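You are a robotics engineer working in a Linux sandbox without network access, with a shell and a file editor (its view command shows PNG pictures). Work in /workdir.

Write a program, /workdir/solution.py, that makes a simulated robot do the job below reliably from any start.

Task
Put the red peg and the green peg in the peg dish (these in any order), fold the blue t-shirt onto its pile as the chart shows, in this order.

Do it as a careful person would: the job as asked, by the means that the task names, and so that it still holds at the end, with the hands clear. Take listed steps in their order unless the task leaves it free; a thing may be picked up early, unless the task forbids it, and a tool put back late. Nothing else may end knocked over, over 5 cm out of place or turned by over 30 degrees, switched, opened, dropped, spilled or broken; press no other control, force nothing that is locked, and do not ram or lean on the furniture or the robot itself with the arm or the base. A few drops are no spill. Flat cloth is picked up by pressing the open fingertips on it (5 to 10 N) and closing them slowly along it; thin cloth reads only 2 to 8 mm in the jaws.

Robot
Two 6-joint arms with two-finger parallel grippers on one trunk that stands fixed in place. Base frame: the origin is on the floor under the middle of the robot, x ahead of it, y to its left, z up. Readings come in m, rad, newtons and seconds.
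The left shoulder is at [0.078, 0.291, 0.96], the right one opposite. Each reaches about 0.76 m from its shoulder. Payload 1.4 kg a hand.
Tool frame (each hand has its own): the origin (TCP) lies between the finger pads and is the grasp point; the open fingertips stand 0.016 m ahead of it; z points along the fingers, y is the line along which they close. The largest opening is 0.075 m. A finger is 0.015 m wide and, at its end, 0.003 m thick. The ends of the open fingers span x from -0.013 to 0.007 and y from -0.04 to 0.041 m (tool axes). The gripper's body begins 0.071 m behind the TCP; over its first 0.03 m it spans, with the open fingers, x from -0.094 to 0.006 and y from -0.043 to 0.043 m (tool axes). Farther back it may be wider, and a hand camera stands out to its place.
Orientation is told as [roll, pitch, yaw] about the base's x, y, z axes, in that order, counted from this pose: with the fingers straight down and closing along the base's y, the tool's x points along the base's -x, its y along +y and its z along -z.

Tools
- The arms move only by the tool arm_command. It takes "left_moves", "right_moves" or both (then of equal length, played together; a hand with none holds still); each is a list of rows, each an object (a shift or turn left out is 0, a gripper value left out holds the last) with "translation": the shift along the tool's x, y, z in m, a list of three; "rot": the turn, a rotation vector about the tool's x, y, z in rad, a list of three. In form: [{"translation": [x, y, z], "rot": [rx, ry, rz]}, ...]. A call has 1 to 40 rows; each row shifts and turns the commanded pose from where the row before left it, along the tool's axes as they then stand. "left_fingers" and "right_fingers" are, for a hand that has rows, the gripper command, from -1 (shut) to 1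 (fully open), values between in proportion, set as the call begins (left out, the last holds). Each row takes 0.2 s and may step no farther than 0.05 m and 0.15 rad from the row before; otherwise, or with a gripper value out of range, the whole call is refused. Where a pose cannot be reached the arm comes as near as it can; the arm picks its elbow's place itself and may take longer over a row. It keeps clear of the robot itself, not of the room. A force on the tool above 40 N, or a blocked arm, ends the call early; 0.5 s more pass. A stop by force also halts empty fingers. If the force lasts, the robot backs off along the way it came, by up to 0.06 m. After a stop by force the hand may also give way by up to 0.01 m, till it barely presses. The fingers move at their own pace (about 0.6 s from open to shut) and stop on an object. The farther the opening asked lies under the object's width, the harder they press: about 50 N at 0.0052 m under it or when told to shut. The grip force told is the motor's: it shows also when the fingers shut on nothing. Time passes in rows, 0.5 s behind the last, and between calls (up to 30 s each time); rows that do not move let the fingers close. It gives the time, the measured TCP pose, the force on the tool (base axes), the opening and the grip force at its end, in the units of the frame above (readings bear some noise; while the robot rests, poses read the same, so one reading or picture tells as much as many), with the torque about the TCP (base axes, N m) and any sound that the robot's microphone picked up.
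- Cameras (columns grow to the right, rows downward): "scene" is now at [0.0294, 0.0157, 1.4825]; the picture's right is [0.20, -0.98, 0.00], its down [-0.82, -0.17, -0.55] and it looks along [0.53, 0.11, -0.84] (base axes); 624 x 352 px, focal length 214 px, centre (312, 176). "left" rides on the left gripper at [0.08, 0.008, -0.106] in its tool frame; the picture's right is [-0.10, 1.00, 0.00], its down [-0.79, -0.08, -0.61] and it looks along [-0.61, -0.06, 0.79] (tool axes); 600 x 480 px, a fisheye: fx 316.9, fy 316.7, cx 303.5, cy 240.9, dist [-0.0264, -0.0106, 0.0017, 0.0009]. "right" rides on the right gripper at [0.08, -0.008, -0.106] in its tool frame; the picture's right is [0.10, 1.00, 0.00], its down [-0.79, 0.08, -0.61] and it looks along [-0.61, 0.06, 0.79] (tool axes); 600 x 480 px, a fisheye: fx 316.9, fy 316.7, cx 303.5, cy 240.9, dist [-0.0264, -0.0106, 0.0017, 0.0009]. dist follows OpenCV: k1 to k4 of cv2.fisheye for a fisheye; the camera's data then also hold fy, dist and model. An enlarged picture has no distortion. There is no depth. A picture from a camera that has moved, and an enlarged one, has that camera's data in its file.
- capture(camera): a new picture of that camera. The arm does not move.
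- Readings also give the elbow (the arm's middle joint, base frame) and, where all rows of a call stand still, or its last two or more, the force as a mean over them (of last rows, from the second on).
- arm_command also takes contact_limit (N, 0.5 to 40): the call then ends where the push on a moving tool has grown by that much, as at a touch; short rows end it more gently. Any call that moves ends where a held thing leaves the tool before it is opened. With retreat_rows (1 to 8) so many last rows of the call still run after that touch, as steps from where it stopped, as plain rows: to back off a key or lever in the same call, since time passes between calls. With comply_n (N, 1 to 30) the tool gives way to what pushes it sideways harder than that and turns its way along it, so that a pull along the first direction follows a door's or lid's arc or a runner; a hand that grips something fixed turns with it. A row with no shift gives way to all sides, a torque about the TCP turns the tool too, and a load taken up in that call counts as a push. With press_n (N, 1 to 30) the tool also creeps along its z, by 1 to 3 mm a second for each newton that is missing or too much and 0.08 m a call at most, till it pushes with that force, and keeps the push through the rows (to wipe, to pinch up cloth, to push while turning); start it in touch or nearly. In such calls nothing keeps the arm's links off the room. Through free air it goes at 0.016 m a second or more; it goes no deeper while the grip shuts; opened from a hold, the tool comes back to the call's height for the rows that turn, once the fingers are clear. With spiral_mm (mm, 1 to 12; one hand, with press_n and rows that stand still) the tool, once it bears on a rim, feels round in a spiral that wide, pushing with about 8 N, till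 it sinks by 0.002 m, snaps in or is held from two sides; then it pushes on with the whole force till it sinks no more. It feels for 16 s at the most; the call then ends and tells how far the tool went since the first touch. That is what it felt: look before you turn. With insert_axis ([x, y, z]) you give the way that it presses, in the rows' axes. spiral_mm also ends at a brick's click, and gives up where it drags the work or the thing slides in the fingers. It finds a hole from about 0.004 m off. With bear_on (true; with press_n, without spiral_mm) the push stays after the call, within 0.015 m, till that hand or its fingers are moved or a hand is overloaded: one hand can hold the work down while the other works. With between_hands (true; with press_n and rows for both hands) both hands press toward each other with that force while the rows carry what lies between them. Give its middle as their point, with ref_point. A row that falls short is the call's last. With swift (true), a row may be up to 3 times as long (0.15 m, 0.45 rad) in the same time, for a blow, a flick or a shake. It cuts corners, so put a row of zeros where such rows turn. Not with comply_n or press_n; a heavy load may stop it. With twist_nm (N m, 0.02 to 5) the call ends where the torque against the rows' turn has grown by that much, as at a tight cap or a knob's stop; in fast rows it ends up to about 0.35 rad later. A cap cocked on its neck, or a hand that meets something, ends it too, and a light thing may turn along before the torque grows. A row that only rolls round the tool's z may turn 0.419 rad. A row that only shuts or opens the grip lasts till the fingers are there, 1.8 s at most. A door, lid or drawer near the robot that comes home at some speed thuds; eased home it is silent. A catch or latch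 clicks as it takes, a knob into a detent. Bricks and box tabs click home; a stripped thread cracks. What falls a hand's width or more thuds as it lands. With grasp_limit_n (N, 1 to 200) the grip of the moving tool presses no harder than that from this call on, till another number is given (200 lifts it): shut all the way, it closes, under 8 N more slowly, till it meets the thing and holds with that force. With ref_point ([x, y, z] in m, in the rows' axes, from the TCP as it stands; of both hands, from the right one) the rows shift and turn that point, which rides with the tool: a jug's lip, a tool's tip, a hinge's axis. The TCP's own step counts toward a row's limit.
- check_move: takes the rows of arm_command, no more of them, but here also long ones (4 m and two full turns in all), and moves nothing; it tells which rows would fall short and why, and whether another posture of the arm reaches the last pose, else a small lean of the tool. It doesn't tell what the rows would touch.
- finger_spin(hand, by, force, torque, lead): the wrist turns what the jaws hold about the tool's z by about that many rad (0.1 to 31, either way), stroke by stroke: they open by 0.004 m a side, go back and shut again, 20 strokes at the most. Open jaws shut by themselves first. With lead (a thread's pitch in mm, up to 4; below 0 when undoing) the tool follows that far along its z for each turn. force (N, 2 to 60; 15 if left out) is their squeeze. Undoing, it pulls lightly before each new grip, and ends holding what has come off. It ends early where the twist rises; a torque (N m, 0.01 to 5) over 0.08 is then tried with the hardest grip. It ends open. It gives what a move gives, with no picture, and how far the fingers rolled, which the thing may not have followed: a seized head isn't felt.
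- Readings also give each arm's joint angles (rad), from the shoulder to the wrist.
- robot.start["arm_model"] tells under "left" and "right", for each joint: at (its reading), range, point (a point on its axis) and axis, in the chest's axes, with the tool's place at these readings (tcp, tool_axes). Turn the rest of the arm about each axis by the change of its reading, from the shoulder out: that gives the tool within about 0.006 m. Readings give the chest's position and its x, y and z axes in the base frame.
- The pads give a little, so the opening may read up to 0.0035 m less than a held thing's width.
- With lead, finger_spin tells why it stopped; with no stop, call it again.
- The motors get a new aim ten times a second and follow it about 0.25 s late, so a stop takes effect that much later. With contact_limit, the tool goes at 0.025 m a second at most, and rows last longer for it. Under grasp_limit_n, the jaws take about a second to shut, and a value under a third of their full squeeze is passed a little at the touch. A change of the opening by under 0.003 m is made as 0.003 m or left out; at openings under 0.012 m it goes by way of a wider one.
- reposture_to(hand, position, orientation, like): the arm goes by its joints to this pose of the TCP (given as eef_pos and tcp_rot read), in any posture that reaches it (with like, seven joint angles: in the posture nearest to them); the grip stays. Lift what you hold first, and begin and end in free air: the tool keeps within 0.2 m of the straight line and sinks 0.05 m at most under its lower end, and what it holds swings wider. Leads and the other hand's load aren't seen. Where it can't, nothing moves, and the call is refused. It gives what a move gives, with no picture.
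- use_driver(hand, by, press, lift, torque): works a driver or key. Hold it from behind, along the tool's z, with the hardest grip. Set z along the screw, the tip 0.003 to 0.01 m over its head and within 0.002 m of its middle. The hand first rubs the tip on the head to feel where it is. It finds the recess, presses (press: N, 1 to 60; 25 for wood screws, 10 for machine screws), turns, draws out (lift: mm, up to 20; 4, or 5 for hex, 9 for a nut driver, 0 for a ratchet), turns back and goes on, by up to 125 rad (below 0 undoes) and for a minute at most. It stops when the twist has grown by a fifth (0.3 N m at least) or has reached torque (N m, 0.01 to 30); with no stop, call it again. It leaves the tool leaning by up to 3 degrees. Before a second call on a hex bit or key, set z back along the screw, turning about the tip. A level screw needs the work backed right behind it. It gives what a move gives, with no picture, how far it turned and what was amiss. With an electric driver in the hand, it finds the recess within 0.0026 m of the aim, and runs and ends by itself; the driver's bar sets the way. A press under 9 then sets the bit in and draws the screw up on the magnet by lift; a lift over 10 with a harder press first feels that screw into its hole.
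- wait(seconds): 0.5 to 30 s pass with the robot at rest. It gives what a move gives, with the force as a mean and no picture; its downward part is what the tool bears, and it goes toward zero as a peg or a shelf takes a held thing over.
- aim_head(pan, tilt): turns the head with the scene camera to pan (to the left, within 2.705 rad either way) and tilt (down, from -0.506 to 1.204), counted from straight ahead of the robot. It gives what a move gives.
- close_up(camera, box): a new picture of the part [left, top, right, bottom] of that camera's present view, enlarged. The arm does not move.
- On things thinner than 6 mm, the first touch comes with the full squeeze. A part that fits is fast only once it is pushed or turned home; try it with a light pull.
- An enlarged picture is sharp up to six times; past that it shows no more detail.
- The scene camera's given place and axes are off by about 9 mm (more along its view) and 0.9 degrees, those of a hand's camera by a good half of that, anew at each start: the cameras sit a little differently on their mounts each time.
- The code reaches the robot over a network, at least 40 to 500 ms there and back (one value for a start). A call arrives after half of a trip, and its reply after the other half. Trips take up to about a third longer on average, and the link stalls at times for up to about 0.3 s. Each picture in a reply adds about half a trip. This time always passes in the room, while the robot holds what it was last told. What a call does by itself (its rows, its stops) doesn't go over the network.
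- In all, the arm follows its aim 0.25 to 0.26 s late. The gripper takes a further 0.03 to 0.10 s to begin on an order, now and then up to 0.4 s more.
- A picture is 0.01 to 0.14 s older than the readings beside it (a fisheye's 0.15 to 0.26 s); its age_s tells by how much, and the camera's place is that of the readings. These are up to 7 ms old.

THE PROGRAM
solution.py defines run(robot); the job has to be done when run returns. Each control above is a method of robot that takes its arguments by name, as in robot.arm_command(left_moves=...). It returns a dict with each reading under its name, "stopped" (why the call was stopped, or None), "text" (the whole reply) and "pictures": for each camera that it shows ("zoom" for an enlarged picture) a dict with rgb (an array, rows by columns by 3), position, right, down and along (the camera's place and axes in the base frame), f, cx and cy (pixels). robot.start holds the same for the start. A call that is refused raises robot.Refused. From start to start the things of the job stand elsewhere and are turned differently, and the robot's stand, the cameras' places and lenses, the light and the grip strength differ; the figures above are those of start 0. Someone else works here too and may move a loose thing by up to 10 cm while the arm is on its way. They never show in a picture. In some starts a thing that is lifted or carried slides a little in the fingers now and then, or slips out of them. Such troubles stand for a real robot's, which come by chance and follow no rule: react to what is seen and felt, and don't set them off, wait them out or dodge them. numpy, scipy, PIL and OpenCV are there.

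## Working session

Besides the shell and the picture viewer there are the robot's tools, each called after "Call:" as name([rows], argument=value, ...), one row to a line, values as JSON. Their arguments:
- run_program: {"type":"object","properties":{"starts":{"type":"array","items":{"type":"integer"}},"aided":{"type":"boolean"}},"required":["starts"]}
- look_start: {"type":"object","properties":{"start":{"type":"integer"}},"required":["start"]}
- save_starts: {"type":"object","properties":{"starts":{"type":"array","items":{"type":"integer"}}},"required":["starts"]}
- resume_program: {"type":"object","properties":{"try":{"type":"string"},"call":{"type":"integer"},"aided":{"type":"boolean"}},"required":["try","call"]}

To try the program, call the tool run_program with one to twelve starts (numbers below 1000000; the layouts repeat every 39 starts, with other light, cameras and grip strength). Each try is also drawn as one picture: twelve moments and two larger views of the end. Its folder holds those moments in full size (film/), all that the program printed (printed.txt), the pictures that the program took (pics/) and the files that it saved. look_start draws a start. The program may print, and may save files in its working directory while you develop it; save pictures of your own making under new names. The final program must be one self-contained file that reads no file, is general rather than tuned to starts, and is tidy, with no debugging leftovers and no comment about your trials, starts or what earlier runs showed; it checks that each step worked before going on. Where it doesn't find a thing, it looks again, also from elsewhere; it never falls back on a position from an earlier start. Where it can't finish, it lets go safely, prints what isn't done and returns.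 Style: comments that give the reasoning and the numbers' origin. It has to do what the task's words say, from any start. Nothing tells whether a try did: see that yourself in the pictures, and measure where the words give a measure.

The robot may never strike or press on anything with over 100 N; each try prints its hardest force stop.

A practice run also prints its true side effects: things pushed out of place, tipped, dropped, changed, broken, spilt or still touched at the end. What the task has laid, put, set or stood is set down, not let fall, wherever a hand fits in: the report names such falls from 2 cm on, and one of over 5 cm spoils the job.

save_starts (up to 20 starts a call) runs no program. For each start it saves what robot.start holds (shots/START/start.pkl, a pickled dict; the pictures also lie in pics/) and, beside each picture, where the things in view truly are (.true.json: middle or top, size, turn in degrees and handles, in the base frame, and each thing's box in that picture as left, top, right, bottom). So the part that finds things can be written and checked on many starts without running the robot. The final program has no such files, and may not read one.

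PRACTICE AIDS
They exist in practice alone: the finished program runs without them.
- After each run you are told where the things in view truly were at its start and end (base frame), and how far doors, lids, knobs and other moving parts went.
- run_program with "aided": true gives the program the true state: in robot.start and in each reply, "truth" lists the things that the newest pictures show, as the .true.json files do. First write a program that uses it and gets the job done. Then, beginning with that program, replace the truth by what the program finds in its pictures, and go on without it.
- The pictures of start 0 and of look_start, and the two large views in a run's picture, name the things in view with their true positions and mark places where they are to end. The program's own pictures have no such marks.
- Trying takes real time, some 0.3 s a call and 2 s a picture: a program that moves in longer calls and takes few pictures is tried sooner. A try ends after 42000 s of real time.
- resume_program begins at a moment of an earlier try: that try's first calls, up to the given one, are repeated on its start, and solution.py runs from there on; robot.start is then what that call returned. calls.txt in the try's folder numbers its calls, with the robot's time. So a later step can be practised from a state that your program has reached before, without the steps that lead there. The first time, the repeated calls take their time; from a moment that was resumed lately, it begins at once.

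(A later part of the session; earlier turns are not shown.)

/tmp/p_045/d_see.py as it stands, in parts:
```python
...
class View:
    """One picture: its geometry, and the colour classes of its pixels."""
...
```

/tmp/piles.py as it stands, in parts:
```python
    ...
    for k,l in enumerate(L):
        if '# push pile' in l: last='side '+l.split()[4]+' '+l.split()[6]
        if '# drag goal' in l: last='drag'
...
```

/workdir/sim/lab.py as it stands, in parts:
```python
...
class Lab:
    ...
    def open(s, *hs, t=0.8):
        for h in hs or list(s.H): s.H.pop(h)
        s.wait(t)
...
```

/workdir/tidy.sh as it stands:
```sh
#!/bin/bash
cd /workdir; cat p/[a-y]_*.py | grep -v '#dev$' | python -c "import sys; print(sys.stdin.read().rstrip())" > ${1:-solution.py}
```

Call:
run_program(starts=[375,175514,511282,347,357,270005,637069,813325,912780,418,421,394], aided=true)

```text
start 375: the program crashed; ended at 83 s after 40 calls; force stops 0; side effects: none; picture: runs/047_start375/film.png
truly, at the start (base frame, m): peg middle [0.464, 0.415, 0.748], turned 28.0 degrees; peg dish top [0.53, 0.53, 0.744], turned -90.0 degrees; peg middle [0.356, 0.13, 0.748], turned -98.0 degrees; blue t-shirt middle [0.56, 0.167, 0.766], its own corners (two of the hem, then the upper outer ends) [[0.575, 0.155, 0.741], [0.563, 0.221, 0.741], [0.554, 0.262, 0.745], [0.597, 0.076, 0.741]], the middle of its top edge [0.599, 0.276, 0.741], 24% lying open; folded blue t-shirt middle [0.559, -0.23, 0.771], turned -108.0 degrees; folded blue t-shirt middle [0.565, -0.239, 0.75], turned -111.0 degrees
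truly, at the end (base frame, m): peg middle [0.464, 0.415, 0.748], turned 28.0 degrees; peg dish top [0.53, 0.53, 0.744], turned -90.0 degrees; peg middle [0.356, 0.13, 0.748], turned -98.0 degrees; blue t-shirt middle [0.56, 0.167, 0.766], its own corners (two of the hem, then the upper outer ends) [[0.575, 0.155, 0.741], [0.563, 0.221, 0.741], [0.554, 0.262, 0.745], [0.597, 0.076, 0.741]], the middle of its top edge [0.599, 0.276, 0.741], 24% lying open
Traceback (most recent call last):
  File "solution.py", line 2108, in run
    _dev(robot); raise SystemError('experiment only')
                 ^^^^^^^^^^^^^^^^^^^^^^^^^^^^^^^^^^^^
SystemError: experiment only

start 175514: the program crashed; ended at 57 s after 30 calls; force stops 0; side effects: none; picture: runs/047_start175514/film.png
truly, at the start (base frame, m): peg middle [0.264, 0.314, 0.748], turned 15.0 degrees; peg dish top [0.355, 0.556, 0.744], turned 93.0 degrees; peg middle [0.415, 0.012, 0.748], turned -105.0 degrees; blue t-shirt middle [0.445, 0.171, 0.766], its own corners (two of the hem, then the upper outer ends) [[0.463, 0.163, 0.741], [0.432, 0.222, 0.741], [0.412, 0.259, 0.745], [0.507, 0.094, 0.741]], the middle of its top edge [0.451, 0.285, 0.741], 24% lying open; folded blue t-shirt middle [0.361, -0.248, 0.771], turned -102.0 degrees; folded blue t-shirt middle [0.369, -0.261, 0.75], turned -105.0 degrees; peg dish middle [0.355, 0.556, 0.755], turned 93.0 degrees
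truly, at the end (base frame, m): peg middle [0.264, 0.314, 0.748], turned 15.0 degrees; peg dish top [0.355, 0.556, 0.744], turned 93.0 degrees; peg middle [0.415, 0.012, 0.748], turned -105.0 degrees; blue t-shirt middle [0.445, 0.171, 0.766], its own corners (two of the hem, then the upper outer ends) [[0.463, 0.163, 0.741], [0.432, 0.222, 0.741], [0.412, 0.259, 0.745], [0.507, 0.094, 0.741]], the middle of its top edge [0.451, 0.285, 0.741], 24% lying open; peg dish middle [0.355, 0.556, 0.755], turned 93.0 degrees; folded blue t-shirt middle [0.345, -0.264, 0.771], turned -92.0 degrees; folded blue t-shirt middle [0.356, -0.269, 0.75], turned -92.0 degrees
Traceback (most recent call last):
  File "solution.py", line 2108, in run
    _dev(robot); raise SystemError('experiment only')
                 ^^^^^^^^^^^^^^^^^^^^^^^^^^^^^^^^^^^^
SystemError: experiment only

start 511282: the program crashed; ended at 141 s after 71 calls; force stops 1, the hardest at 40 N; side effects: none; picture: runs/047_start511282/film.png
truly, at the start (base frame, m): peg middle [0.355, 0.331, 0.748], turned -139.0 degrees; peg dish top [0.411, 0.55, 0.744], turned -131.0 degrees; peg middle [0.477, -0.014, 0.748], turned 83.0 degrees; blue t-shirt middle [0.556, 0.15, 0.766], its own corners (two of the hem, then the upper outer ends) [[0.574, 0.146, 0.741], [0.532, 0.198, 0.741], [0.505, 0.23, 0.745], [0.632, 0.088, 0.741]], the middle of its top edge [0.538, 0.264, 0.741], 24% lying open; folded blue t-shirt middle [0.513, -0.254, 0.771], turned -112.0 degrees; folded blue t-shirt middle [0.519, -0.261, 0.75], turned -115.0 degrees; peg dish middle [0.411, 0.55, 0.755], turned -131.0 degrees
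truly, at the end (base frame, m): peg middle [0.355, 0.331, 0.748], turned -139.0 degrees; peg dish top [0.411, 0.55, 0.744], turned -131.0 degrees; peg middle [0.477, -0.014, 0.748], turned 83.0 degrees; blue t-shirt middle [0.556, 0.15, 0.766], its own corners (two of the hem, then the upper outer ends) [[0.574, 0.146, 0.741], [0.532, 0.198, 0.741], [0.505, 0.23, 0.745], [0.632, 0.088, 0.741]], the middle of its top edge [0.538, 0.264, 0.741], 24% lying open; peg dish middle [0.411, 0.55, 0.755], turned -131.0 degrees
Traceback (most recent call last):
  File "solution.py", line 2108, in run
    _dev(robot); raise SystemError('experiment only')
                 ^^^^^^^^^^^^^^^^^^^^^^^^^^^^^^^^^^^^
SystemError: experiment only

start 347: the program crashed; ended at 65 s after 35 calls; force stops 0; side effects: none; picture: runs/047_start347/film.png
truly, at the start (base frame, m): peg middle [0.393, 0.521, 0.748], turned 55.0 degrees; peg dish top [0.53, 0.43, 0.744], turned -90.0 degrees; peg middle [0.498, -0.102, 0.748], turned 87.0 degrees; blue t-shirt middle [0.486, 0.079, 0.766], its own corners (two of the hem, then the upper outer ends) [[0.504, 0.072, 0.741], [0.47, 0.13, 0.741], [0.448, 0.166, 0.745], [0.553, 0.006, 0.741]], the middle of its top edge [0.485, 0.194, 0.741], 24% lying open; folded blue t-shirt middle [0.565, -0.337, 0.771], turned -59.0 degrees; folded blue t-shirt middle [0.577, -0.342, 0.75], turned -62.0 degrees; peg dish middle [0.53, 0.43, 0.755], turned -90.0 degrees
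truly, at the end (base frame, m): peg middle [0.393, 0.521, 0.748], turned 55.0 degrees; peg dish top [0.53, 0.43, 0.744], turned -90.0 degrees; peg middle [0.49, -0.077, 0.748], turned 73.0 degrees; blue t-shirt middle [0.486, 0.079, 0.766], its own corners (two of the hem, then the upper outer ends) [[0.504, 0.072, 0.741], [0.47, 0.13, 0.741], [0.448, 0.166, 0.745], [0.553, 0.006, 0.741]], the middle of its top edge [0.485, 0.194, 0.741], 24% lying open
Traceback (most recent call last):
  File "solution.py", line 2108, in run
    _dev(robot); raise SystemError('experiment only')
                 ^^^^^^^^^^^^^^^^^^^^^^^^^^^^^^^^^^^^
SystemError: experiment only

start 357: the program crashed; ended at 92 s after 44 calls; force stops 0; side effects: none; picture: runs/047_start357/film.png
truly, at the start (base frame, m): peg middle [0.386, 0.258, 0.748], turned -33.0 degrees; peg dish top [0.37, 0.458, 0.744], turned 1.0 degrees; peg middle [0.338, -0.443, 0.748], turned -161.0 degrees; blue t-shirt middle [0.542, 0.009, 0.766], its own corners (two of the hem, then the upper outer ends) [[0.561, 0.01, 0.741], [0.507, 0.049, 0.741], [0.472, 0.073, 0.745], [0.633, -0.031, 0.741]], the middle of its top edge [0.495, 0.114, 0.741], 24% lying open; peg dish middle [0.37, 0.458, 0.755], turned 1.0 degrees; folded blue t-shirt middle [0.638, -0.372, 0.771], turned -78.0 degrees; folded blue t-shirt middle [0.651, -0.371, 0.75], turned -80.0 degrees
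truly, at the end (base frame, m): peg middle [0.386, 0.258, 0.748], turned -33.0 degrees; peg dish top [0.37, 0.458, 0.744], turned 1.0 degrees; peg middle [0.338, -0.443, 0.748], turned -161.0 degrees; blue t-shirt middle [0.542, 0.009, 0.766], its own corners (two of the hem, then the upper outer ends) [[0.561, 0.01, 0.741], [0.507, 0.049, 0.741], [0.472, 0.073, 0.745], [0.633, -0.031, 0.741]], the middle of its top edge [0.495, 0.114, 0.741], 24% lying open; peg dish middle [0.37, 0.458, 0.755], turned 1.0 degrees
Traceback (most recent call last):
  File "solution.py", line 2108, in run
    _dev(robot); raise SystemError('experiment only')
                 ^^^^^^^^^^^^^^^^^^^^^^^^^^^^^^^^^^^^
SystemError: experiment only

start 270005: the program crashed; ended at 42 s after 26 calls; force stops 0; side effects: none; picture: runs/047_start270005/film.png
truly, at the start (base frame, m): peg middle [0.364, 0.373, 0.748], turned -116.0 degrees; peg dish top [0.251, 0.532, 0.744], turned -97.0 degrees; peg middle [0.243, -0.265, 0.748], turned -115.0 degrees; blue t-shirt middle [0.454, 0.163, 0.766], its own corners (two of the hem, then the upper outer ends) [[0.472, 0.156, 0.741], [0.438, 0.214, 0.741], [0.416, 0.25, 0.745], [0.521, 0.09, 0.741]], the middle of its top edge [0.453, 0.278, 0.741], 24% lying open; folded blue t-shirt middle [0.417, -0.224, 0.771], turned -77.0 degrees; folded blue t-shirt middle [0.431, -0.223, 0.75], turned -80.0 degrees; peg dish middle [0.251, 0.532, 0.755], turned -97.0 degrees
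truly, at the end (base frame, m): peg middle [0.364, 0.373, 0.748], turned -116.0 degrees; peg dish top [0.251, 0.532, 0.744], turned -97.0 degrees; peg middle [0.243, -0.265, 0.748], turned -115.0 degrees; blue t-shirt middle [0.454, 0.163, 0.766], its own corners (two of the hem, then the upper outer ends) [[0.472, 0.156, 0.741], [0.438, 0.214, 0.741], [0.416, 0.25, 0.745], [0.521, 0.09, 0.741]], the middle of its top edge [0.453, 0.278, 0.741], 24% lying open; peg dish middle [0.251, 0.532, 0.755], turned -97.0 degrees; folded blue t-shirt middle [0.416, -0.217, 0.771], turned -76.0 degrees
Traceback (most recent call last):
  File "solution.py", line 2108, in run
    _dev(robot); raise SystemError('experiment only')
                 ^^^^^^^^^^^^^^^^^^^^^^^^^^^^^^^^^^^^
SystemError: experiment only

start 637069: the program crashed; ended at 134 s after 60 calls; force stops 0; side effects: gw clothes peg on the floor; picture: runs/047_start637069/film.png
truly, at the start (base frame, m): peg middle [0.376, 0.173, 0.748], turned 27.0 degrees; peg dish top [0.446, 0.405, 0.744], turned -170.0 degrees; peg middle [0.345, -0.433, 0.748], turned 60.0 degrees; blue t-shirt middle [0.47, -0.047, 0.766], its own corners (two of the hem, then the upper outer ends) [[0.489, -0.051, 0.741], [0.447, 0.001, 0.741], [0.42, 0.034, 0.745], [0.546, -0.11, 0.741]], the middle of its top edge [0.453, 0.067, 0.741], 24% lying open; peg dish middle [0.446, 0.405, 0.755], turned -170.0 degrees; folded blue t-shirt middle [0.541, -0.366, 0.771], turned -101.0 degrees; folded blue t-shirt middle [0.549, -0.379, 0.75], turned -104.0 degrees
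truly, at the end (base frame, m): peg middle [0.376, 0.173, 0.748], turned 27.0 degrees; peg dish top [0.446, 0.405, 0.744], turned -170.0 degrees; peg middle [0.229, -0.248, 0.007], turned -167.0 degrees; blue t-shirt middle [0.47, -0.047, 0.766], its own corners (two of the hem, then the upper outer ends) [[0.489, -0.051, 0.741], [0.447, 0.001, 0.741], [0.42, 0.034, 0.745], [0.546, -0.11, 0.741]], the middle of its top edge [0.453, 0.067, 0.741], 24% lying open; peg dish middle [0.446, 0.405, 0.755], turned -170.0 degrees
Traceback (most recent call last):
  File "solution.py", line 2108, in run
    _dev(robot); raise SystemError('experiment only')
                 ^^^^^^^^^^^^^^^^^^^^^^^^^^^^^^^^^^^^
SystemError: experiment only

start 813325: the program crashed; ended at 100 s after 52 calls; force stops 0; side effects: none; picture: runs/047_start813325/film.png
truly, at the start (base frame, m): peg middle [0.386, 0.204, 0.748], turned 125.0 degrees; peg dish top [0.48, 0.33, 0.744], turned -90.0 degrees; peg middle [0.357, -0.207, 0.748], turned -14.0 degrees; blue t-shirt middle [0.456, 0.001, 0.766], its own corners (two of the hem, then the upper outer ends) [[0.471, -0.011, 0.741], [0.458, 0.055, 0.741], [0.45, 0.096, 0.745], [0.494, -0.09, 0.741]], the middle of its top edge [0.495, 0.11, 0.741], 24% lying open; peg dish middle [0.48, 0.33, 0.755], turned -90.0 degrees
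truly, at the end (base frame, m): peg middle [0.386, 0.204, 0.748], turned 125.0 degrees; peg dish top [0.48, 0.33, 0.744], turned -90.0 degrees; peg middle [0.333, -0.204, 0.747], turned -18.0 degrees; blue t-shirt middle [0.456, 0.001, 0.764], its own corners (two of the hem, then the upper outer ends) [[0.471, -0.011, 0.741], [0.458, 0.055, 0.741], [0.45, 0.096, 0.745], [0.493, -0.09, 0.741]], the middle of its top edge [0.495, 0.11, 0.741], 24% lying open; folded blue t-shirt middle [0.451, -0.418, 0.771], turned -122.0 degrees; folded blue t-shirt middle [0.456, -0.42, 0.75], turned -122.0 degrees
Traceback (most recent call last):
  File "solution.py", line 2108, in run
    _dev(robot); raise SystemError('experiment only')
                 ^^^^^^^^^^^^^^^^^^^^^^^^^^^^^^^^^^^^
SystemError: experiment only

start 912780: the program crashed; ended at 83 s after 40 calls; force stops 0; side effects: none; picture: runs/047_start912780/film.png
truly, at the start (base frame, m): peg middle [0.464, 0.415, 0.748], turned 28.0 degrees; peg dish top [0.53, 0.53, 0.744], turned -90.0 degrees; peg middle [0.356, 0.13, 0.748], turned -98.0 degrees; blue t-shirt middle [0.56, 0.167, 0.766], its own corners (two of the hem, then the upper outer ends) [[0.575, 0.155, 0.741], [0.563, 0.221, 0.741], [0.554, 0.262, 0.745], [0.597, 0.076, 0.741]], the middle of its top edge [0.599, 0.276, 0.741], 24% lying open; folded blue t-shirt middle [0.559, -0.23, 0.771], turned -108.0 degrees; folded blue t-shirt middle [0.565, -0.239, 0.75], turned -111.0 degrees
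truly, at the end (base frame, m): peg middle [0.464, 0.415, 0.748], turned 28.0 degrees; peg dish top [0.53, 0.53, 0.744], turned -90.0 degrees; peg middle [0.356, 0.13, 0.748], turned -98.0 degrees; blue t-shirt middle [0.56, 0.167, 0.766], its own corners (two of the hem, then the upper outer ends) [[0.575, 0.155, 0.741], [0.563, 0.221, 0.741], [0.554, 0.262, 0.745], [0.597, 0.076, 0.741]], the middle of its top edge [0.599, 0.276, 0.741], 24% lying open
Traceback (most recent call last):
  File "solution.py", line 2108, in run
    _dev(robot); raise SystemError('experiment only')
                 ^^^^^^^^^^^^^^^^^^^^^^^^^^^^^^^^^^^^
SystemError: experiment only

start 418: the program crashed; ended at 175 s after 80 calls; force stops 0; side effects: gw clothes peg on the floor; picture: runs/047_start418/film.png
truly, at the start (base frame, m): peg middle [0.342, 0.282, 0.748], turned 41.0 degrees; peg dish top [0.53, 0.38, 0.744], turned -90.0 degrees; peg middle [0.356, -0.228, 0.748], turned 123.0 degrees; blue t-shirt middle [0.514, 0.058, 0.766], its own corners (two of the hem, then the upper outer ends) [[0.533, 0.057, 0.741], [0.485, 0.103, 0.741], [0.454, 0.132, 0.745], [0.597, 0.005, 0.741]], the middle of its top edge [0.483, 0.169, 0.741], 24% lying open; peg dish middle [0.53, 0.38, 0.755], turned -90.0 degrees
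truly, at the end (base frame, m): peg middle [0.342, 0.282, 0.748], turned 41.0 degrees; peg dish top [0.53, 0.38, 0.744], turned -90.0 degrees; peg middle [0.239, -0.266, 0.008], turned 134.0 degrees; blue t-shirt middle [0.514, 0.058, 0.766], its own corners (two of the hem, then the upper outer ends) [[0.533, 0.057, 0.741], [0.485, 0.103, 0.741], [0.454, 0.132, 0.745], [0.597, 0.005, 0.741]], the middle of its top edge [0.483, 0.169, 0.741], 24% lying open
Traceback (most recent call last):
  File "solution.py", line 2108, in run
    _dev(robot); raise SystemError('experiment only')
                 ^^^^^^^^^^^^^^^^^^^^^^^^^^^^^^^^^^^^
SystemError: experiment only

start 421: the program crashed; ended at 60 s after 35 calls; force stops 0; side effects: none; picture: runs/047_start421/film.png
truly, at the start (base frame, m): peg middle [0.355, 0.331, 0.748], turned -139.0 degrees; peg dish top [0.411, 0.55, 0.744], turned -131.0 degrees; peg middle [0.477, -0.014, 0.748], turned 83.0 degrees; blue t-shirt middle [0.556, 0.15, 0.766], its own corners (two of the hem, then the upper outer ends) [[0.574, 0.146, 0.741], [0.532, 0.198, 0.741], [0.505, 0.23, 0.745], [0.632, 0.088, 0.741]], the middle of its top edge [0.538, 0.264, 0.741], 24% lying open; folded blue t-shirt middle [0.513, -0.254, 0.771], turned -112.0 degrees; folded blue t-shirt middle [0.519, -0.261, 0.75], turned -115.0 degrees; peg dish middle [0.411, 0.55, 0.755], turned -131.0 degrees
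truly, at the end (base frame, m): peg middle [0.355, 0.331, 0.748], turned -139.0 degrees; peg dish top [0.411, 0.55, 0.744], turned -131.0 degrees; peg middle [0.48, -0.015, 0.748], turned 88.0 degrees; blue t-shirt middle [0.556, 0.15, 0.766], its own corners (two of the hem, then the upper outer ends) [[0.574, 0.146, 0.741], [0.532, 0.198, 0.741], [0.505, 0.23, 0.745], [0.632, 0.088, 0.741]], the middle of its top edge [0.538, 0.264, 0.741], 24% lying open; peg dish middle [0.411, 0.55, 0.755], turned -131.0 degrees
Traceback (most recent call last):
  File "solution.py", line 2108, in run
    _dev(robot); raise SystemError('experiment only')
                 ^^^^^^^^^^^^^^^^^^^^^^^^^^^^^^^^^^^^
SystemError: experiment only

start 394: the program crashed; ended at 41 s after 24 calls; force stops 0; side effects: none; picture: runs/047_start394/film.png
truly, at the start (base frame, m): peg middle [0.376, 0.173, 0.748], turned 27.0 degrees; peg dish top [0.446, 0.405, 0.744], turned -170.0 degrees; peg middle [0.345, -0.433, 0.748], turned 60.0 degrees; blue t-shirt middle [0.47, -0.047, 0.766], its own corners (two of the hem, then the upper outer ends) [[0.489, -0.051, 0.741], [0.447, 0.001, 0.741], [0.42, 0.034, 0.745], [0.546, -0.11, 0.741]], the middle of its top edge [0.453, 0.067, 0.741], 24% lying open; peg dish middle [0.446, 0.405, 0.755], turned -170.0 degrees; folded blue t-shirt middle [0.541, -0.366, 0.771], turned -101.0 degrees; folded blue t-shirt middle [0.549, -0.379, 0.75], turned -104.0 degrees
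truly, at the end (base frame, m): peg middle [0.376, 0.173, 0.748], turned 27.0 degrees; peg dish top [0.446, 0.405, 0.744], turned -170.0 degrees; peg middle [0.289, -0.45, 0.748], turned 105.0 degrees; blue t-shirt middle [0.47, -0.047, 0.766], its own corners (two of the hem, then the upper outer ends) [[0.489, -0.051, 0.741], [0.447, 0.001, 0.741], [0.42, 0.034, 0.745], [0.546, -0.11, 0.741]], the middle of its top edge [0.454, 0.067, 0.741], 24% lying open; peg dish middle [0.446, 0.405, 0.755], turned -170.0 degrees; folded blue t-shirt middle [0.513, -0.365, 0.771], turned -107.0 degrees
Traceback (most recent call last):
  File "solution.py", line 2108, in run
    _dev(robot); raise SystemError('experiment only')
                 ^^^^^^^^^^^^^^^^^^^^^^^^^^^^^^^^^^^^
SystemError: experiment only
```

```bash
cd /workdir; cp -r runs/047_* keep/; ./tidy.sh; for s in 375 175514 511282 347 357 270005 637069 813325 912780 418 421 394; do echo == $s; grep -E '# push|# pile|# drag goal|!!|ALL DONE|Trouble' runs/047_start$s/log.txt | grep -v 'push level -\?0.00' | sed 's/   # //; s/push pile //; s/ cost.*//; s/ short.*lead/ lead/' | cut -c1-130; done;  python /tmp/piles.py view/a.png keep/047_start{375,175514,511282,347,357,637069,813325,912780,418,421}
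```

```text
== 375
pile [ 0.538 -0.229] -18.5732 misfit 0.0047
drag goal [ 0.538 -0.419] -18.5732
pile [ 0.528 -0.395] -19.2894 misfit 0.0045
drag goal [ 0.538 -0.415] -13.5598
pile [ 0.528 -0.395] -18.5732 misfit 0.0045
drag goal [ 0.408 -0.145] 4.3451
pile [ 0.412 -0.159] 3.6289 misfit 0.0049
drag goal [ 0.432 -0.129] 9.3585
side 3 slant 0.4 way 0.1669 turn 0.0 expect [ 0.487 -0.309] hand 1 opening 0.075 lead 0.1987
pile [ 0.467 -0.317] -1.3844 misfit 0.0043
side 1 slant -0.4 way 0.0961 turn -8.2566 expect [ 0.513 -0.232] hand 1 opening 0.075 lead 0.1987
pile [ 0.503 -0.232] -10.3573 misfit 0.0046
side 1 slant -0.4 way 0.0183 turn -1.5745 expect [ 0.513 -0.217] hand 1 opening 0.075 lead 0.1987
pile [ 0.507 -0.217] -12.648 misfit 0.0047
side 3 slant 0.4 way 0.0183 turn 1.5745 expect [ 0.511 -0.235] hand 1 opening 0.075 lead 0.05
pile [ 0.513 -0.237] -14.6545 misfit 0.0045
ALL DONE [-0.026 -0.008]
== 175514
pile [ 0.348 -0.255] -11.0565 misfit 0.0046
drag goal [ 0.348 -0.405] -11.0565
pile [ 0.348 -0.401] -13.2051 misfit 0.0043
drag goal [ 0.348 -0.401] -7.4755
pile [ 0.348 -0.401] -12.4889 misfit 0.0043
drag goal [ 0.398 -0.171] 10.4294
pile [ 0.399 -0.179] 10.4294 misfit 0.0047
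drag goal [ 0.399 -0.169] 10.4294
side 3 slant -0.4 way 0.0961 turn -8.2566 expect [ 0.371 -0.272] hand 1 opening 0.075 lead 0.1987
pile [ 0.375 -0.274] -3.5568 misfit 0.0045
side 2 slant -0.4 way 0.0318 turn 0.0 expect [ 0.347 -0.259] hand 1 opening 0.075 lead 0.05
pile [ 0.331 -0.269] -1.4082 misfit 0.0047
ALL DONE [-0.017 -0.015]
== 511282
pile [ 0.516 -0.23 ] -22.2436 misfit 0.0087
drag goal [ 0.516 -0.43 ] -22.2436
      !! stopped in row 12 (right hand): the force on the tool passed its limit at 40 N (the readings are from after the stop); th
pile [ 0.507 -0.419] -22.2436 misfit 0.0087
side 1 slant 0.0 way 0.0183 turn 0.0 expect [ 0.514 -0.402] hand 1 opening 0.075 lead 0.1987
push level 0.0161 [-0.6 -2.1  8.5]
drag goal [ 0.517 -0.429] -22.2436
pile [ 0.509 -0.419] -22.9598 misfit 0.0094
drag goal [ 0.409 -0.129] -0.0415
pile [ 0.466 -0.156] 0.6747 misfit 0.0082
side 3 slant 0.0 way 0.0183 turn 0.0 expect [ 0.466 -0.174] hand 1 opening 0.075 lead 0.05
pile [ 0.466 -0.156] -0.0415 misfit 0.0077
drag goal [ 0.426 -0.146] 11.4177
pile [ 0.454 -0.154] 8.5529 misfit 0.0081
side 0 slant 0.0 way 0.0183 turn 0.0 expect [ 0.472 -0.151] hand 0 opening 0.075 lead 0.1987
pile [ 0.468 -0.151] 9.9853 misfit 0.0068
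drag goal [ 0.418 -0.151] 9.9853
pile [ 0.458 -0.156] 12.1339 misfit 0.0071
side 3 slant 0.4 way 0.0961 turn -16.5133 expect [ 0.501 -0.241] hand 1 opening 0.075 lead 0.1987
pile [ 0.473 -0.217] -15.8386 misfit 0.0067
side 1 slant -0.4 way 0.0241 turn 0.0 expect [ 0.488 -0.199] hand 1 opening 0.075 lead 0.1987
pile [ 0.488 -0.193] -12.2576 misfit 0.0069
side 3 slant 0.4 way 0.042 turn 0.0 expect [ 0.496 -0.234] hand 1 opening 0.075 lead 0.05
pile [ 0.49  -0.224] -12.9738 misfit 0.0058
ALL DONE [-0.026  0.006]
== 347
pile [ 0.556 -0.356] 29.6317 misfit 0.0056
drag goal [ 0.556 -0.436] 29.6317
pile [ 0.555 -0.436] 28.1993 misfit 0.0062
drag goal [ 0.555 -0.436] 28.1993
pile [ 0.555 -0.436] 28.1993 misfit 0.0063
drag goal [ 0.395 -0.226] 11.0106
pile [ 0.394 -0.233] 10.2944 misfit 0.0043
drag goal [ 0.394 -0.223] 10.2944
side 3 slant 0.4 way 0.1669 turn 14.3447 expect [ 0.503 -0.36 ] hand 1 opening 0.075 lead 0.1987
pile [ 0.499 -0.38 ] 13.8962 misfit 0.0055
side 1 slant -0.4 way 0.0553 turn 4.7524 expect [ 0.505 -0.325] hand 1 opening 0.0503 lead 0.05
pile [ 0.501 -0.335] 21.5134 misfit 0.0054
side 3 slant 0.4 way 0.0553 turn 0.0 expect [ 0.54  -0.375] hand 1 opening 0.075 lead 0.1987
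pile [ 0.538 -0.371] 18.6486 misfit 0.0055
ALL DONE [-0.019 -0.014]
== 357
pile [ 0.647 -0.398] 11.4406 misfit 0.0063
pile [ 0.647 -0.398] 11.4406 misfit 0.0062
drag goal [ 0.407 -0.288] 11.4406
pile [ 0.372 -0.292] 4.2787 misfit 0.004
drag goal [ 0.402 -0.282] 10.0082
pile [ 0.396 -0.287] 7.8596 misfit 0.0041
drag goal [ 0.406 -0.287] 7.8596
side 1 slant -0.4 way 0.0729 turn 12.5282 expect [ 0.407 -0.215] hand 1 opening 0.075 lead 0.1987
pile [ 0.395 -0.251] 28.9822 misfit 0.0043
side 3 slant 0.4 way 0.22 turn -18.9076 expect [ 0.543 -0.413] hand 1 opening 0.075 lead 0.1987
pile [ 0.501 -0.435] 5.7774 misfit 0.0062
side 1 slant -0.4 way 0.1669 turn 0.0 expect [ 0.551 -0.276] hand 1 opening 0.075 lead 0.05
pile [ 0.541 -0.274] 10.0746 misfit 0.0054
side 3 slant 0.4 way 0.1669 turn 14.3447 expect [ 0.648 -0.401] hand 1 opening 0.075 lead 0.1987
pile [ 0.622 -0.441] 23.7031 misfit 0.0078
side 0 slant 0.4 way 0.042 turn 0.0 expect [ 0.651 -0.411] hand 1 opening 0.075 lead 0.6594
pile [ 0.651 -0.425] 24.4193 misfit 0.0064
ALL DONE [ 0.004 -0.027]
== 270005
pile [ 0.411 -0.228] 11.6813 misfit 0.0043
drag goal [ 0.411 -0.398] 11.6813
pile [ 0.418 -0.394] 10.9651 misfit 0.0047
drag goal [ 0.408 -0.394] 10.9651
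pile [ 0.418 -0.394] 11.6813 misfit 0.0047
drag goal [ 0.398 -0.174] 11.6813
pile [ 0.403 -0.182] 11.6813 misfit 0.0043
drag goal [ 0.393 -0.182] 11.6813
side 3 slant 0.0 way 0.042 turn 0.0 expect [ 0.411 -0.223] hand 1 opening 0.075 lead 0.1987
pile [ 0.411 -0.221] 13.8299 misfit 0.0042
ALL DONE [0.    0.007]
== 637069
pile [ 0.546 -0.389] -11.1675 misfit 0.0062
pile [ 0.546 -0.389] -11.1675 misfit 0.0062
drag goal [ 0.406 -0.349] 11.7508
pile [ 0.393 -0.356] -3.2893 misfit 0.0048
drag goal [ 0.403 -0.346] 8.1698
pile [ 0.393 -0.357] -2.5731 misfit 0.0048
drag goal [ 0.403 -0.347] 8.886
pile [ 0.394 -0.356] -2.5731 misfit 0.0048
side 3 slant 0.4 way 0.1669 turn 0.0 expect [ 0.452 -0.512] hand 1 opening 0.075 lead 0.1987
      !! heard: thud
pile [ 0.414 -0.532] -7.5865 misfit 0.0065
side 1 slant -0.4 way 0.1669 turn -14.3447 expect [ 0.516 -0.4  ] hand 1 opening 0.075 lead 0.1987
pile [ 0.488 -0.41 ] -21.9312 misfit 0.0064
side 1 slant -0.4 way 0.0553 turn 0.0 expect [ 0.527 -0.371] hand 1 opening 0.075 lead 0.1987
pile [ 0.511 -0.367] -21.9312 misfit 0.0062
side 3 slant 0.4 way 0.0318 turn 0.0 expect [ 0.512 -0.399] hand 1 opening 0.075 lead 0.1987
pile [ 0.504 -0.391] -26.2284 misfit 0.0062
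side 1 slant -0.4 way 0.0318 turn 2.7354 expect [ 0.527 -0.369] hand 1 opening 0.075 lead 0.1987
pile [ 0.517 -0.367] -24.2092 misfit 0.0062
side 3 slant 0.4 way 0.0241 turn 2.0753 expect [ 0.517 -0.392] hand 1 opening 0.075 lead 0.1987
pile [ 0.511 -0.388] -25.7149 misfit 0.0063
side 1 slant -0.4 way 0.0183 turn 1.5745 expect [ 0.525 -0.375] hand 1 opening 0.075 lead 0.1987
pile [ 0.521 -0.369] -24.1404 misfit 0.0063
ALL DONE [-0.025  0.02 ]
== 813325
pile [ 0.461 -0.387] -29.5672 misfit 0.006
drag goal [ 0.461 -0.427] -29.5672
pile [ 0.46  -0.424] -30.9996 misfit 0.0059
drag goal [ 0.46  -0.424] -25.27
pile [ 0.46  -0.424] -30.9996 misfit 0.0058
drag goal [ 0.39  -0.254] -8.0813
pile [ 0.417 -0.257] -8.0813 misfit 0.0064
drag goal [ 0.397 -0.287] 9.1074
pile [ 0.399 -0.282] 7.675 misfit 0.0066
drag goal [ 0.389 -0.282] 7.675
side 3 slant 0.4 way 0.1266 turn -21.766 expect [ 0.442 -0.401] hand 1 opening 0.075 lead 0.1987
push level 0.0135 [-0.1 -0.6  8.5]
side 3 slant 0.4 way 0.1266 turn -21.766 expect [ 0.442 -0.401] hand 1 opening 0.075 lead 0.1987
pile [ 0.396 -0.359] -19.8205 misfit 0.006
side 3 slant 0.4 way 0.0553 turn 0.0 expect [ 0.399 -0.414] hand 1 opening 0.075 lead 0.1987
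push level 0.0111 [-1.  -1.9  9.7]
pile [ 0.381 -0.414] -21.2529 misfit 0.0056
side 1 slant -0.4 way 0.0961 turn -8.2566 expect [ 0.452 -0.35 ] hand 1 opening 0.075 lead 0.1987
pile [ 0.444 -0.332] -29.5095 misfit 0.0057
side 3 slant 0.4 way 0.0553 turn 0.0 expect [ 0.438 -0.387] hand 1 opening 0.075 lead 0.1987
pile [ 0.438 -0.393] -32.3743 misfit 0.0056
ALL DONE [-0.023 -0.006]
== 912780
pile [ 0.546 -0.228] -18.2045 misfit 0.0048
drag goal [ 0.546 -0.418] -18.2045
pile [ 0.535 -0.396] -18.9207 misfit 0.0046
drag goal [ 0.545 -0.416] -13.1911
pile [ 0.535 -0.396] -19.6369 misfit 0.0046
drag goal [ 0.405 -0.146] 3.2814
pile [ 0.404 -0.159] 3.9976 misfit 0.0042
drag goal [ 0.434 -0.129] 9.7272
side 3 slant 0.4 way 0.1669 turn -14.3447 expect [ 0.46  -0.316] hand 1 opening 0.075 lead 0.1987
pile [ 0.41  -0.304] -16.0767 misfit 0.004
side 1 slant -0.4 way 0.1669 turn 14.3447 expect [ 0.498 -0.162] hand 1 opening 0.075 lead 0.1987
pile [ 0.456 -0.162] -4.5967 misfit 0.0042
side 3 slant 0.4 way 0.1266 turn 0.0 expect [ 0.496 -0.282] hand 1 opening 0.075 lead 0.1987
pile [ 0.478 -0.296] -11.7587 misfit 0.0041
side 1 slant -0.4 way 0.0961 turn 0.0 expect [ 0.532 -0.217] hand 1 opening 0.075 lead 0.1987
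pile [ 0.53  -0.211] -15.3397 misfit 0.0043
ALL DONE [-0.015  0.017]
== 418
pile [ 0.645 -0.386] 9.1671 misfit 0.0049
pile [ 0.645 -0.386] 9.1671 misfit 0.0049
drag goal [ 0.405 -0.236] 9.1671
      !! heard: thud
pile [ 0.382 -0.241] 9.1671 misfit 0.0042
drag goal [ 0.412 -0.231] 9.1671
pile [ 0.388 -0.238] 9.1671 misfit 0.0042
drag goal [ 0.408 -0.238] 9.1671
pile [ 0.395 -0.237] 9.1671 misfit 0.0042
side 3 slant 0.4 way 0.1669 turn 14.3447 expect [ 0.5   -0.366] hand 1 opening 0.075 lead 0.1987
pile [ 0.48  -0.396] 19.9309 misfit 0.0054
side 3 slant 0.4 way 0.0729 turn 0.0 expect [ 0.53 -0.45] hand 1 opening 0.075 lead 0.1987
pile [ 0.516 -0.446] 18.4985 misfit 0.0063
side 1 slant -0.4 way 0.0961 turn 16.5133 expect [ 0.509 -0.35 ] hand 1 opening 0.0155 lead 0.05
pile [ 0.501 -0.39 ] 46.4709 misfit 0.0065
side 2 slant 0.4 way 0.0553 turn -9.5048 expect [ 0.478 -0.44 ] hand 1 opening 0.0209 lead 0.05
pile [ 0.466 -0.434] 26.2231 misfit 0.0062
side 0 slant -0.4 way 0.0961 turn 8.2566 expect [ 0.561 -0.421] hand 1 opening 0.075 lead 0.1987
pile [ 0.543 -0.409] 40.9256 misfit 0.0075
side 0 slant 0.0 way 0.0318 turn -5.4709 expect [ 0.568 -0.39 ] hand 1 opening 0.0257 lead 0.1987
pile [ 0.572 -0.38 ] 39.0357 misfit 0.0072
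side 0 slant 0.0 way 0.0139 turn -2.389 expect [ 0.583 -0.371] hand 1 opening 0.0209 lead 0.1987
pile [ 0.585 -0.367] 38.079 misfit 0.007
side 0 slant -0.2 way 0.008 turn 0.0 expect [ 0.592 -0.364] hand 1 opening 0.0209 lead 0.1987
pile [ 0.592 -0.36 ] 38.079 misfit 0.0071
side 0 slant 0.2 way 0.008 turn 0.0 expect [ 0.597 -0.354] hand 1 opening 0.0257 lead 0.1987
pile [ 0.595 -0.358] 39.5114 misfit 0.0071
side 0 slant -0.2 way 0.008 turn 0.0 expect [ 0.602 -0.354] hand 1 opening 0.0209 lead 0.1987
pile [ 0.602 -0.35 ] 40.9438 misfit 0.0073
side 3 slant 0.2 way 0.0729 turn -12.5282 expect [ 0.655 -0.4  ] hand 1 opening 0.075 lead 0.6594
pile [ 0.641 -0.404] 26.9832 misfit 0.0064
ALL DONE [-0.004 -0.018]
== 421
pile [ 0.498 -0.25 ] -22.3973 misfit 0.0047
drag goal [ 0.498 -0.42 ] -22.3973
pile [ 0.493 -0.418] -23.1135 misfit 0.0047
drag goal [ 0.493 -0.418] -17.3839
pile [ 0.493 -0.418] -23.1135 misfit 0.0046
drag goal [ 0.393 -0.148] -0.1952
pile [ 0.413 -0.152] -1.6276 misfit 0.0048
drag goal [ 0.393 -0.162] 4.102
side 3 slant 0.4 way 0.1266 turn -10.883 expect [ 0.447 -0.274] hand 1 opening 0.075 lead 0.1987
pile [ 0.447 -0.266] -12.5106 misfit 0.0045
side 1 slant -0.4 way 0.0553 turn 0.0 expect [ 0.479 -0.221] hand 1 opening 0.075 lead 0.1987
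pile [ 0.465 -0.215] -8.2134 misfit 0.0045
side 3 slant 0.4 way 0.042 turn 0.0 expect [ 0.476 -0.255] hand 1 opening 0.075 lead 0.1987
pile [ 0.48  -0.253] -8.2134 misfit 0.0043
ALL DONE [-0.018 -0.003]
== 394
pile [ 0.524 -0.387] -12.2955 misfit 0.0046
pile [ 0.524 -0.387] -12.2955 misfit 0.0046
drag goal [ 0.394 -0.347] 10.6229
pile [ 0.394 -0.35 ] -1.5525 misfit 0.0043
drag goal [ 0.394 -0.35 ] 9.9067
side 3 slant 0.4 way 0.1266 turn -10.883 expect [ 0.429 -0.472] hand 1 opening 0.075 lead 0.1987
pile [ 0.411 -0.488] -17.4489 misfit 0.0049
side 1 slant -0.4 way 0.1669 turn 0.0 expect [ 0.519 -0.361] hand 1 opening 0.075 lead 0.1987
pile [ 0.495 -0.383] -18.1651 misfit 0.0045
ALL DONE [-0.029  0.004]
```

View /workdir/view/a.png

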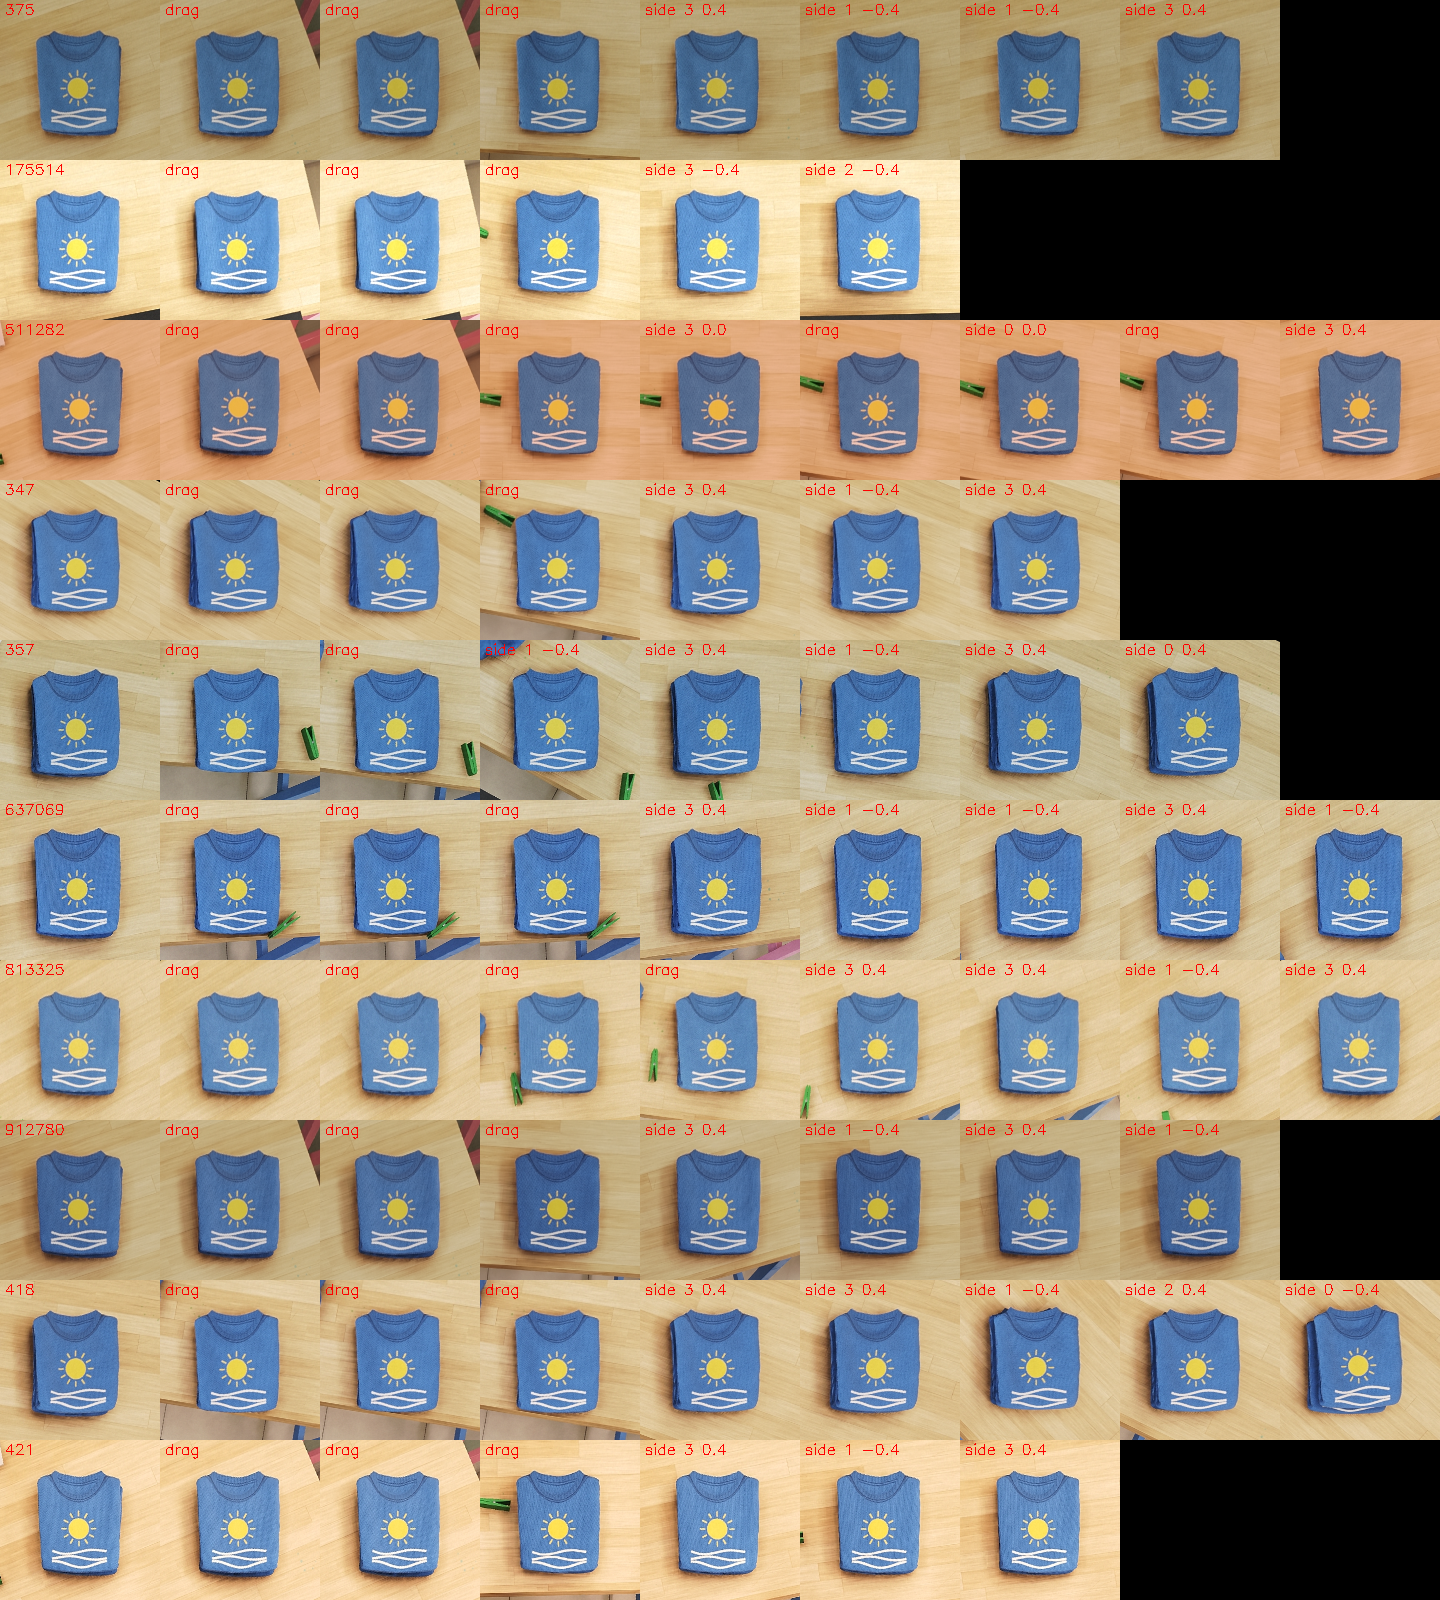

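```bash
cd /workdir; sed -n 1,110p p/d_see.py; cat > /tmp/m.py <<'E'
import glob,cv2,numpy as np,json,re,sys
sys.path.insert(0,'/workdir/tools'); import prog
G=globals(); prog.use(G,'h')
def load(f):
    j=json.load(open(f[:-4]+'.json')); j['rgb']=cv2.imread(f)[...,::-1]; return View(j)
t=[]
for d,ks in (('keep/047_start511282',(0,1,4)),('keep/044_start511282',(8,-6,-3))):
    z=sorted(glob.glob(d+'/pics/*zoom*.png'))
    row=[]
    for k in ks:
        v=load(z[k]); im=np.ascontiguousarray(v.rgb[...,::-1]).copy()
        cv2.drawContours(im,cv2.findContours(v.blue.astype(np.uint8),cv2.RETR_LIST,cv2.CHAIN_APPROX_NONE)[0],-1,(0,255,0),1)
        row.append(cv2.resize(im,(520,400)))
    t.append(np.hstack(row))
cv2.imwrite('view/a.png',np.vstack(t))
E
python /tmp/m.py
```

```text
# ---------------------------------------------------------------- seeing
class View:
    """One picture: its geometry, and the colour classes of its pixels."""

    def __init__(self, picture):
        self.rgb = np.asarray(picture['rgb'])
        self.position = np.array(picture['position'], float)
        self.axes = np.array([picture[k] for k in ('right', 'down', 'along')], float)
        self.focal = np.array([picture['f'], picture.get('fy', picture['f'])])
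        self.centre = np.array([picture['cx'], picture['cy']])
        self.fisheye = picture['dist'] if picture.get('model') == 'fisheye' else None
        # Logarithms of colour ratios do not change with shade; the 6 calms dark pixels.
        red, green, blue = np.moveaxis(
            np.log(cv2.GaussianBlur(self.rgb.astype(np.float32), (0, 0), 0.7) + 6), -1, 0)
        r, b = red - green, blue - green
        self.warmth, self.light = r - b, np.maximum(np.maximum(red, green), blue)
        self.vivid = np.abs(r)
        # Wood reads r = 0 to 0.2 and b = -0.1 to -0.4; each limit is about half way to a thing.
        lit = self.light > np.log(30)
        self.red = lit & (r + 0.5 * b > 0.25) & (r > 0.35)
        self.green = lit & (r < -0.12) & (b < -0.2) & (r + b < -0.5)
        self.yellow = lit & (b < -0.9) & (np.abs(r - 0.1) < 0.3)
        self.blue = lit & (b - r > 0.42) & (b > 0.08)
        # The printed sun is paler than the dish, but has blue all round it.
        within_blue = ndimage.binary_fill_holes(ndimage.binary_dilation(self.blue, iterations=2))
        self.sun = within_blue & (b < -0.55) & (np.abs(r - 0.1) < 0.3)

    def _radius(self, angle):
        if self.fisheye is None:
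            return np.tan(np.minimum(angle, 1.5))
        return angle * np.polyval(np.r_[self.fisheye[::-1], 1], angle ** 2)

    def pixels(self, points):
        local = (points - self.position) @ self.axes.T
        off_axis = length(local[..., :2]) + 1e-9
        scale = self._radius(np.arctan2(off_axis, local[..., 2])) / off_axis
        return self.centre + self.focal * local[..., :2] * scale[..., None]

    def rays(self, pixels):
        offset = (np.asarray(pixels, float) - self.centre) / self.focal
        table = np.linspace(0, 1.4, 400)
        angle = np.interp(length(offset), self._radius(table), table)
        return at_height(unit(offset) * np.sin(angle)[..., None], np.cos(angle)) @ self.axes

    def cast(self, pixels, z):
        """Where the pixels' rays meet the level z."""
        rays = self.rays(pixels)
        return (self.position + rays * (z - self.position[2]) / np.minimum(rays[..., 2:], -0.02))[..., :2]

    def on_level(self, z, *images, points=MAP_POINTS):
        """Pixel images laid out as maps, as if all they show lay at the level z."""
        where = np.clip(self.pixels(at_height(points, z)), -9, 9999).astype(np.float32)
        maps = [cv2.remap(image.astype(np.float32), where, None, cv2.INTER_LINEAR) for image in images]
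        return [m > 0.5 if image.dtype == bool else m for m, image in zip(maps, images)]


def disc(radius):
    return cv2.getStructuringElement(cv2.MORPH_ELLIPSE, (2 * round(radius / CELL) + 1,) * 2)


def grown(mask, by):
    """A map region grown by some metres, or shrunk if they are below zero."""
    return (cv2.dilate if by > 0 else cv2.erode)(mask.astype(np.uint8), disc(abs(by))) > 0


def area(mask):
    return np.count_nonzero(mask) * CELL ** 2


def parts(mask, least):
    """The connected parts of a map region that cover at least some square metres, largest first."""
    _, labels, facts, _ = cv2.connectedComponentsWithStats(mask.astype(np.uint8))
    sizes = facts[1:, cv2.CC_STAT_AREA] * CELL ** 2
    return [labels == k + 1 for k in np.argsort(-sizes) if sizes[k] >= least]


def outline(mask):
    """The outer border of a region's largest part, anticlockwise, in metres."""
    borders = cv2.findContours(mask.astype(np.uint8), cv2.RETR_EXTERNAL, cv2.CHAIN_APPROX_NONE)[0]
    return MAP_ORIGIN + CELL * max(borders, key=cv2.contourArea)[:, 0, ::-1]


def polygon(corners):
    cells = np.round(16 * (np.asarray(corners) - MAP_ORIGIN) / CELL).astype(np.int32)
    return cv2.fillPoly(np.zeros(MAP_SHAPE, np.uint8), [cells[:, ::-1]], 1, shift=4) > 0


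def hull(mask):
    return polygon(cv2.convexHull(MAP_POINTS[mask].astype(np.float32))[:, 0])


def rectangle(mask):
    """Middle, size (short, long) and direction of the long side of the least box round a region."""
    middle, size, degrees = cv2.minAreaRect(MAP_POINTS[mask].astype(np.float32))
    return np.array(middle), np.sort(size), np.radians(degrees + 90 * (size[0] < size[1]))


def box_of(mask, up):
    """Middle, direction, width and length of a boxy region that lies within 0.35 rad of a direction.

    The outermost 2 % at each side do not count, so that a small tip does not move the box.
    """
    ups = heading(bearing(up) + np.linspace(-0.35, 0.35, 71))
    axes = np.stack([across(ups), ups], 1)
    low, high = np.percentile(axes @ MAP_POINTS[mask].T, [2, 98], axis=-1)
    best = np.argmin(ndimage.uniform_filter1d(np.prod(high - low, -1), 7))
    return (low + high)[best] / 2 @ axes[best], ups[best], *(high - low)[best] / 0.96


def straight_side(mask, outward):
```

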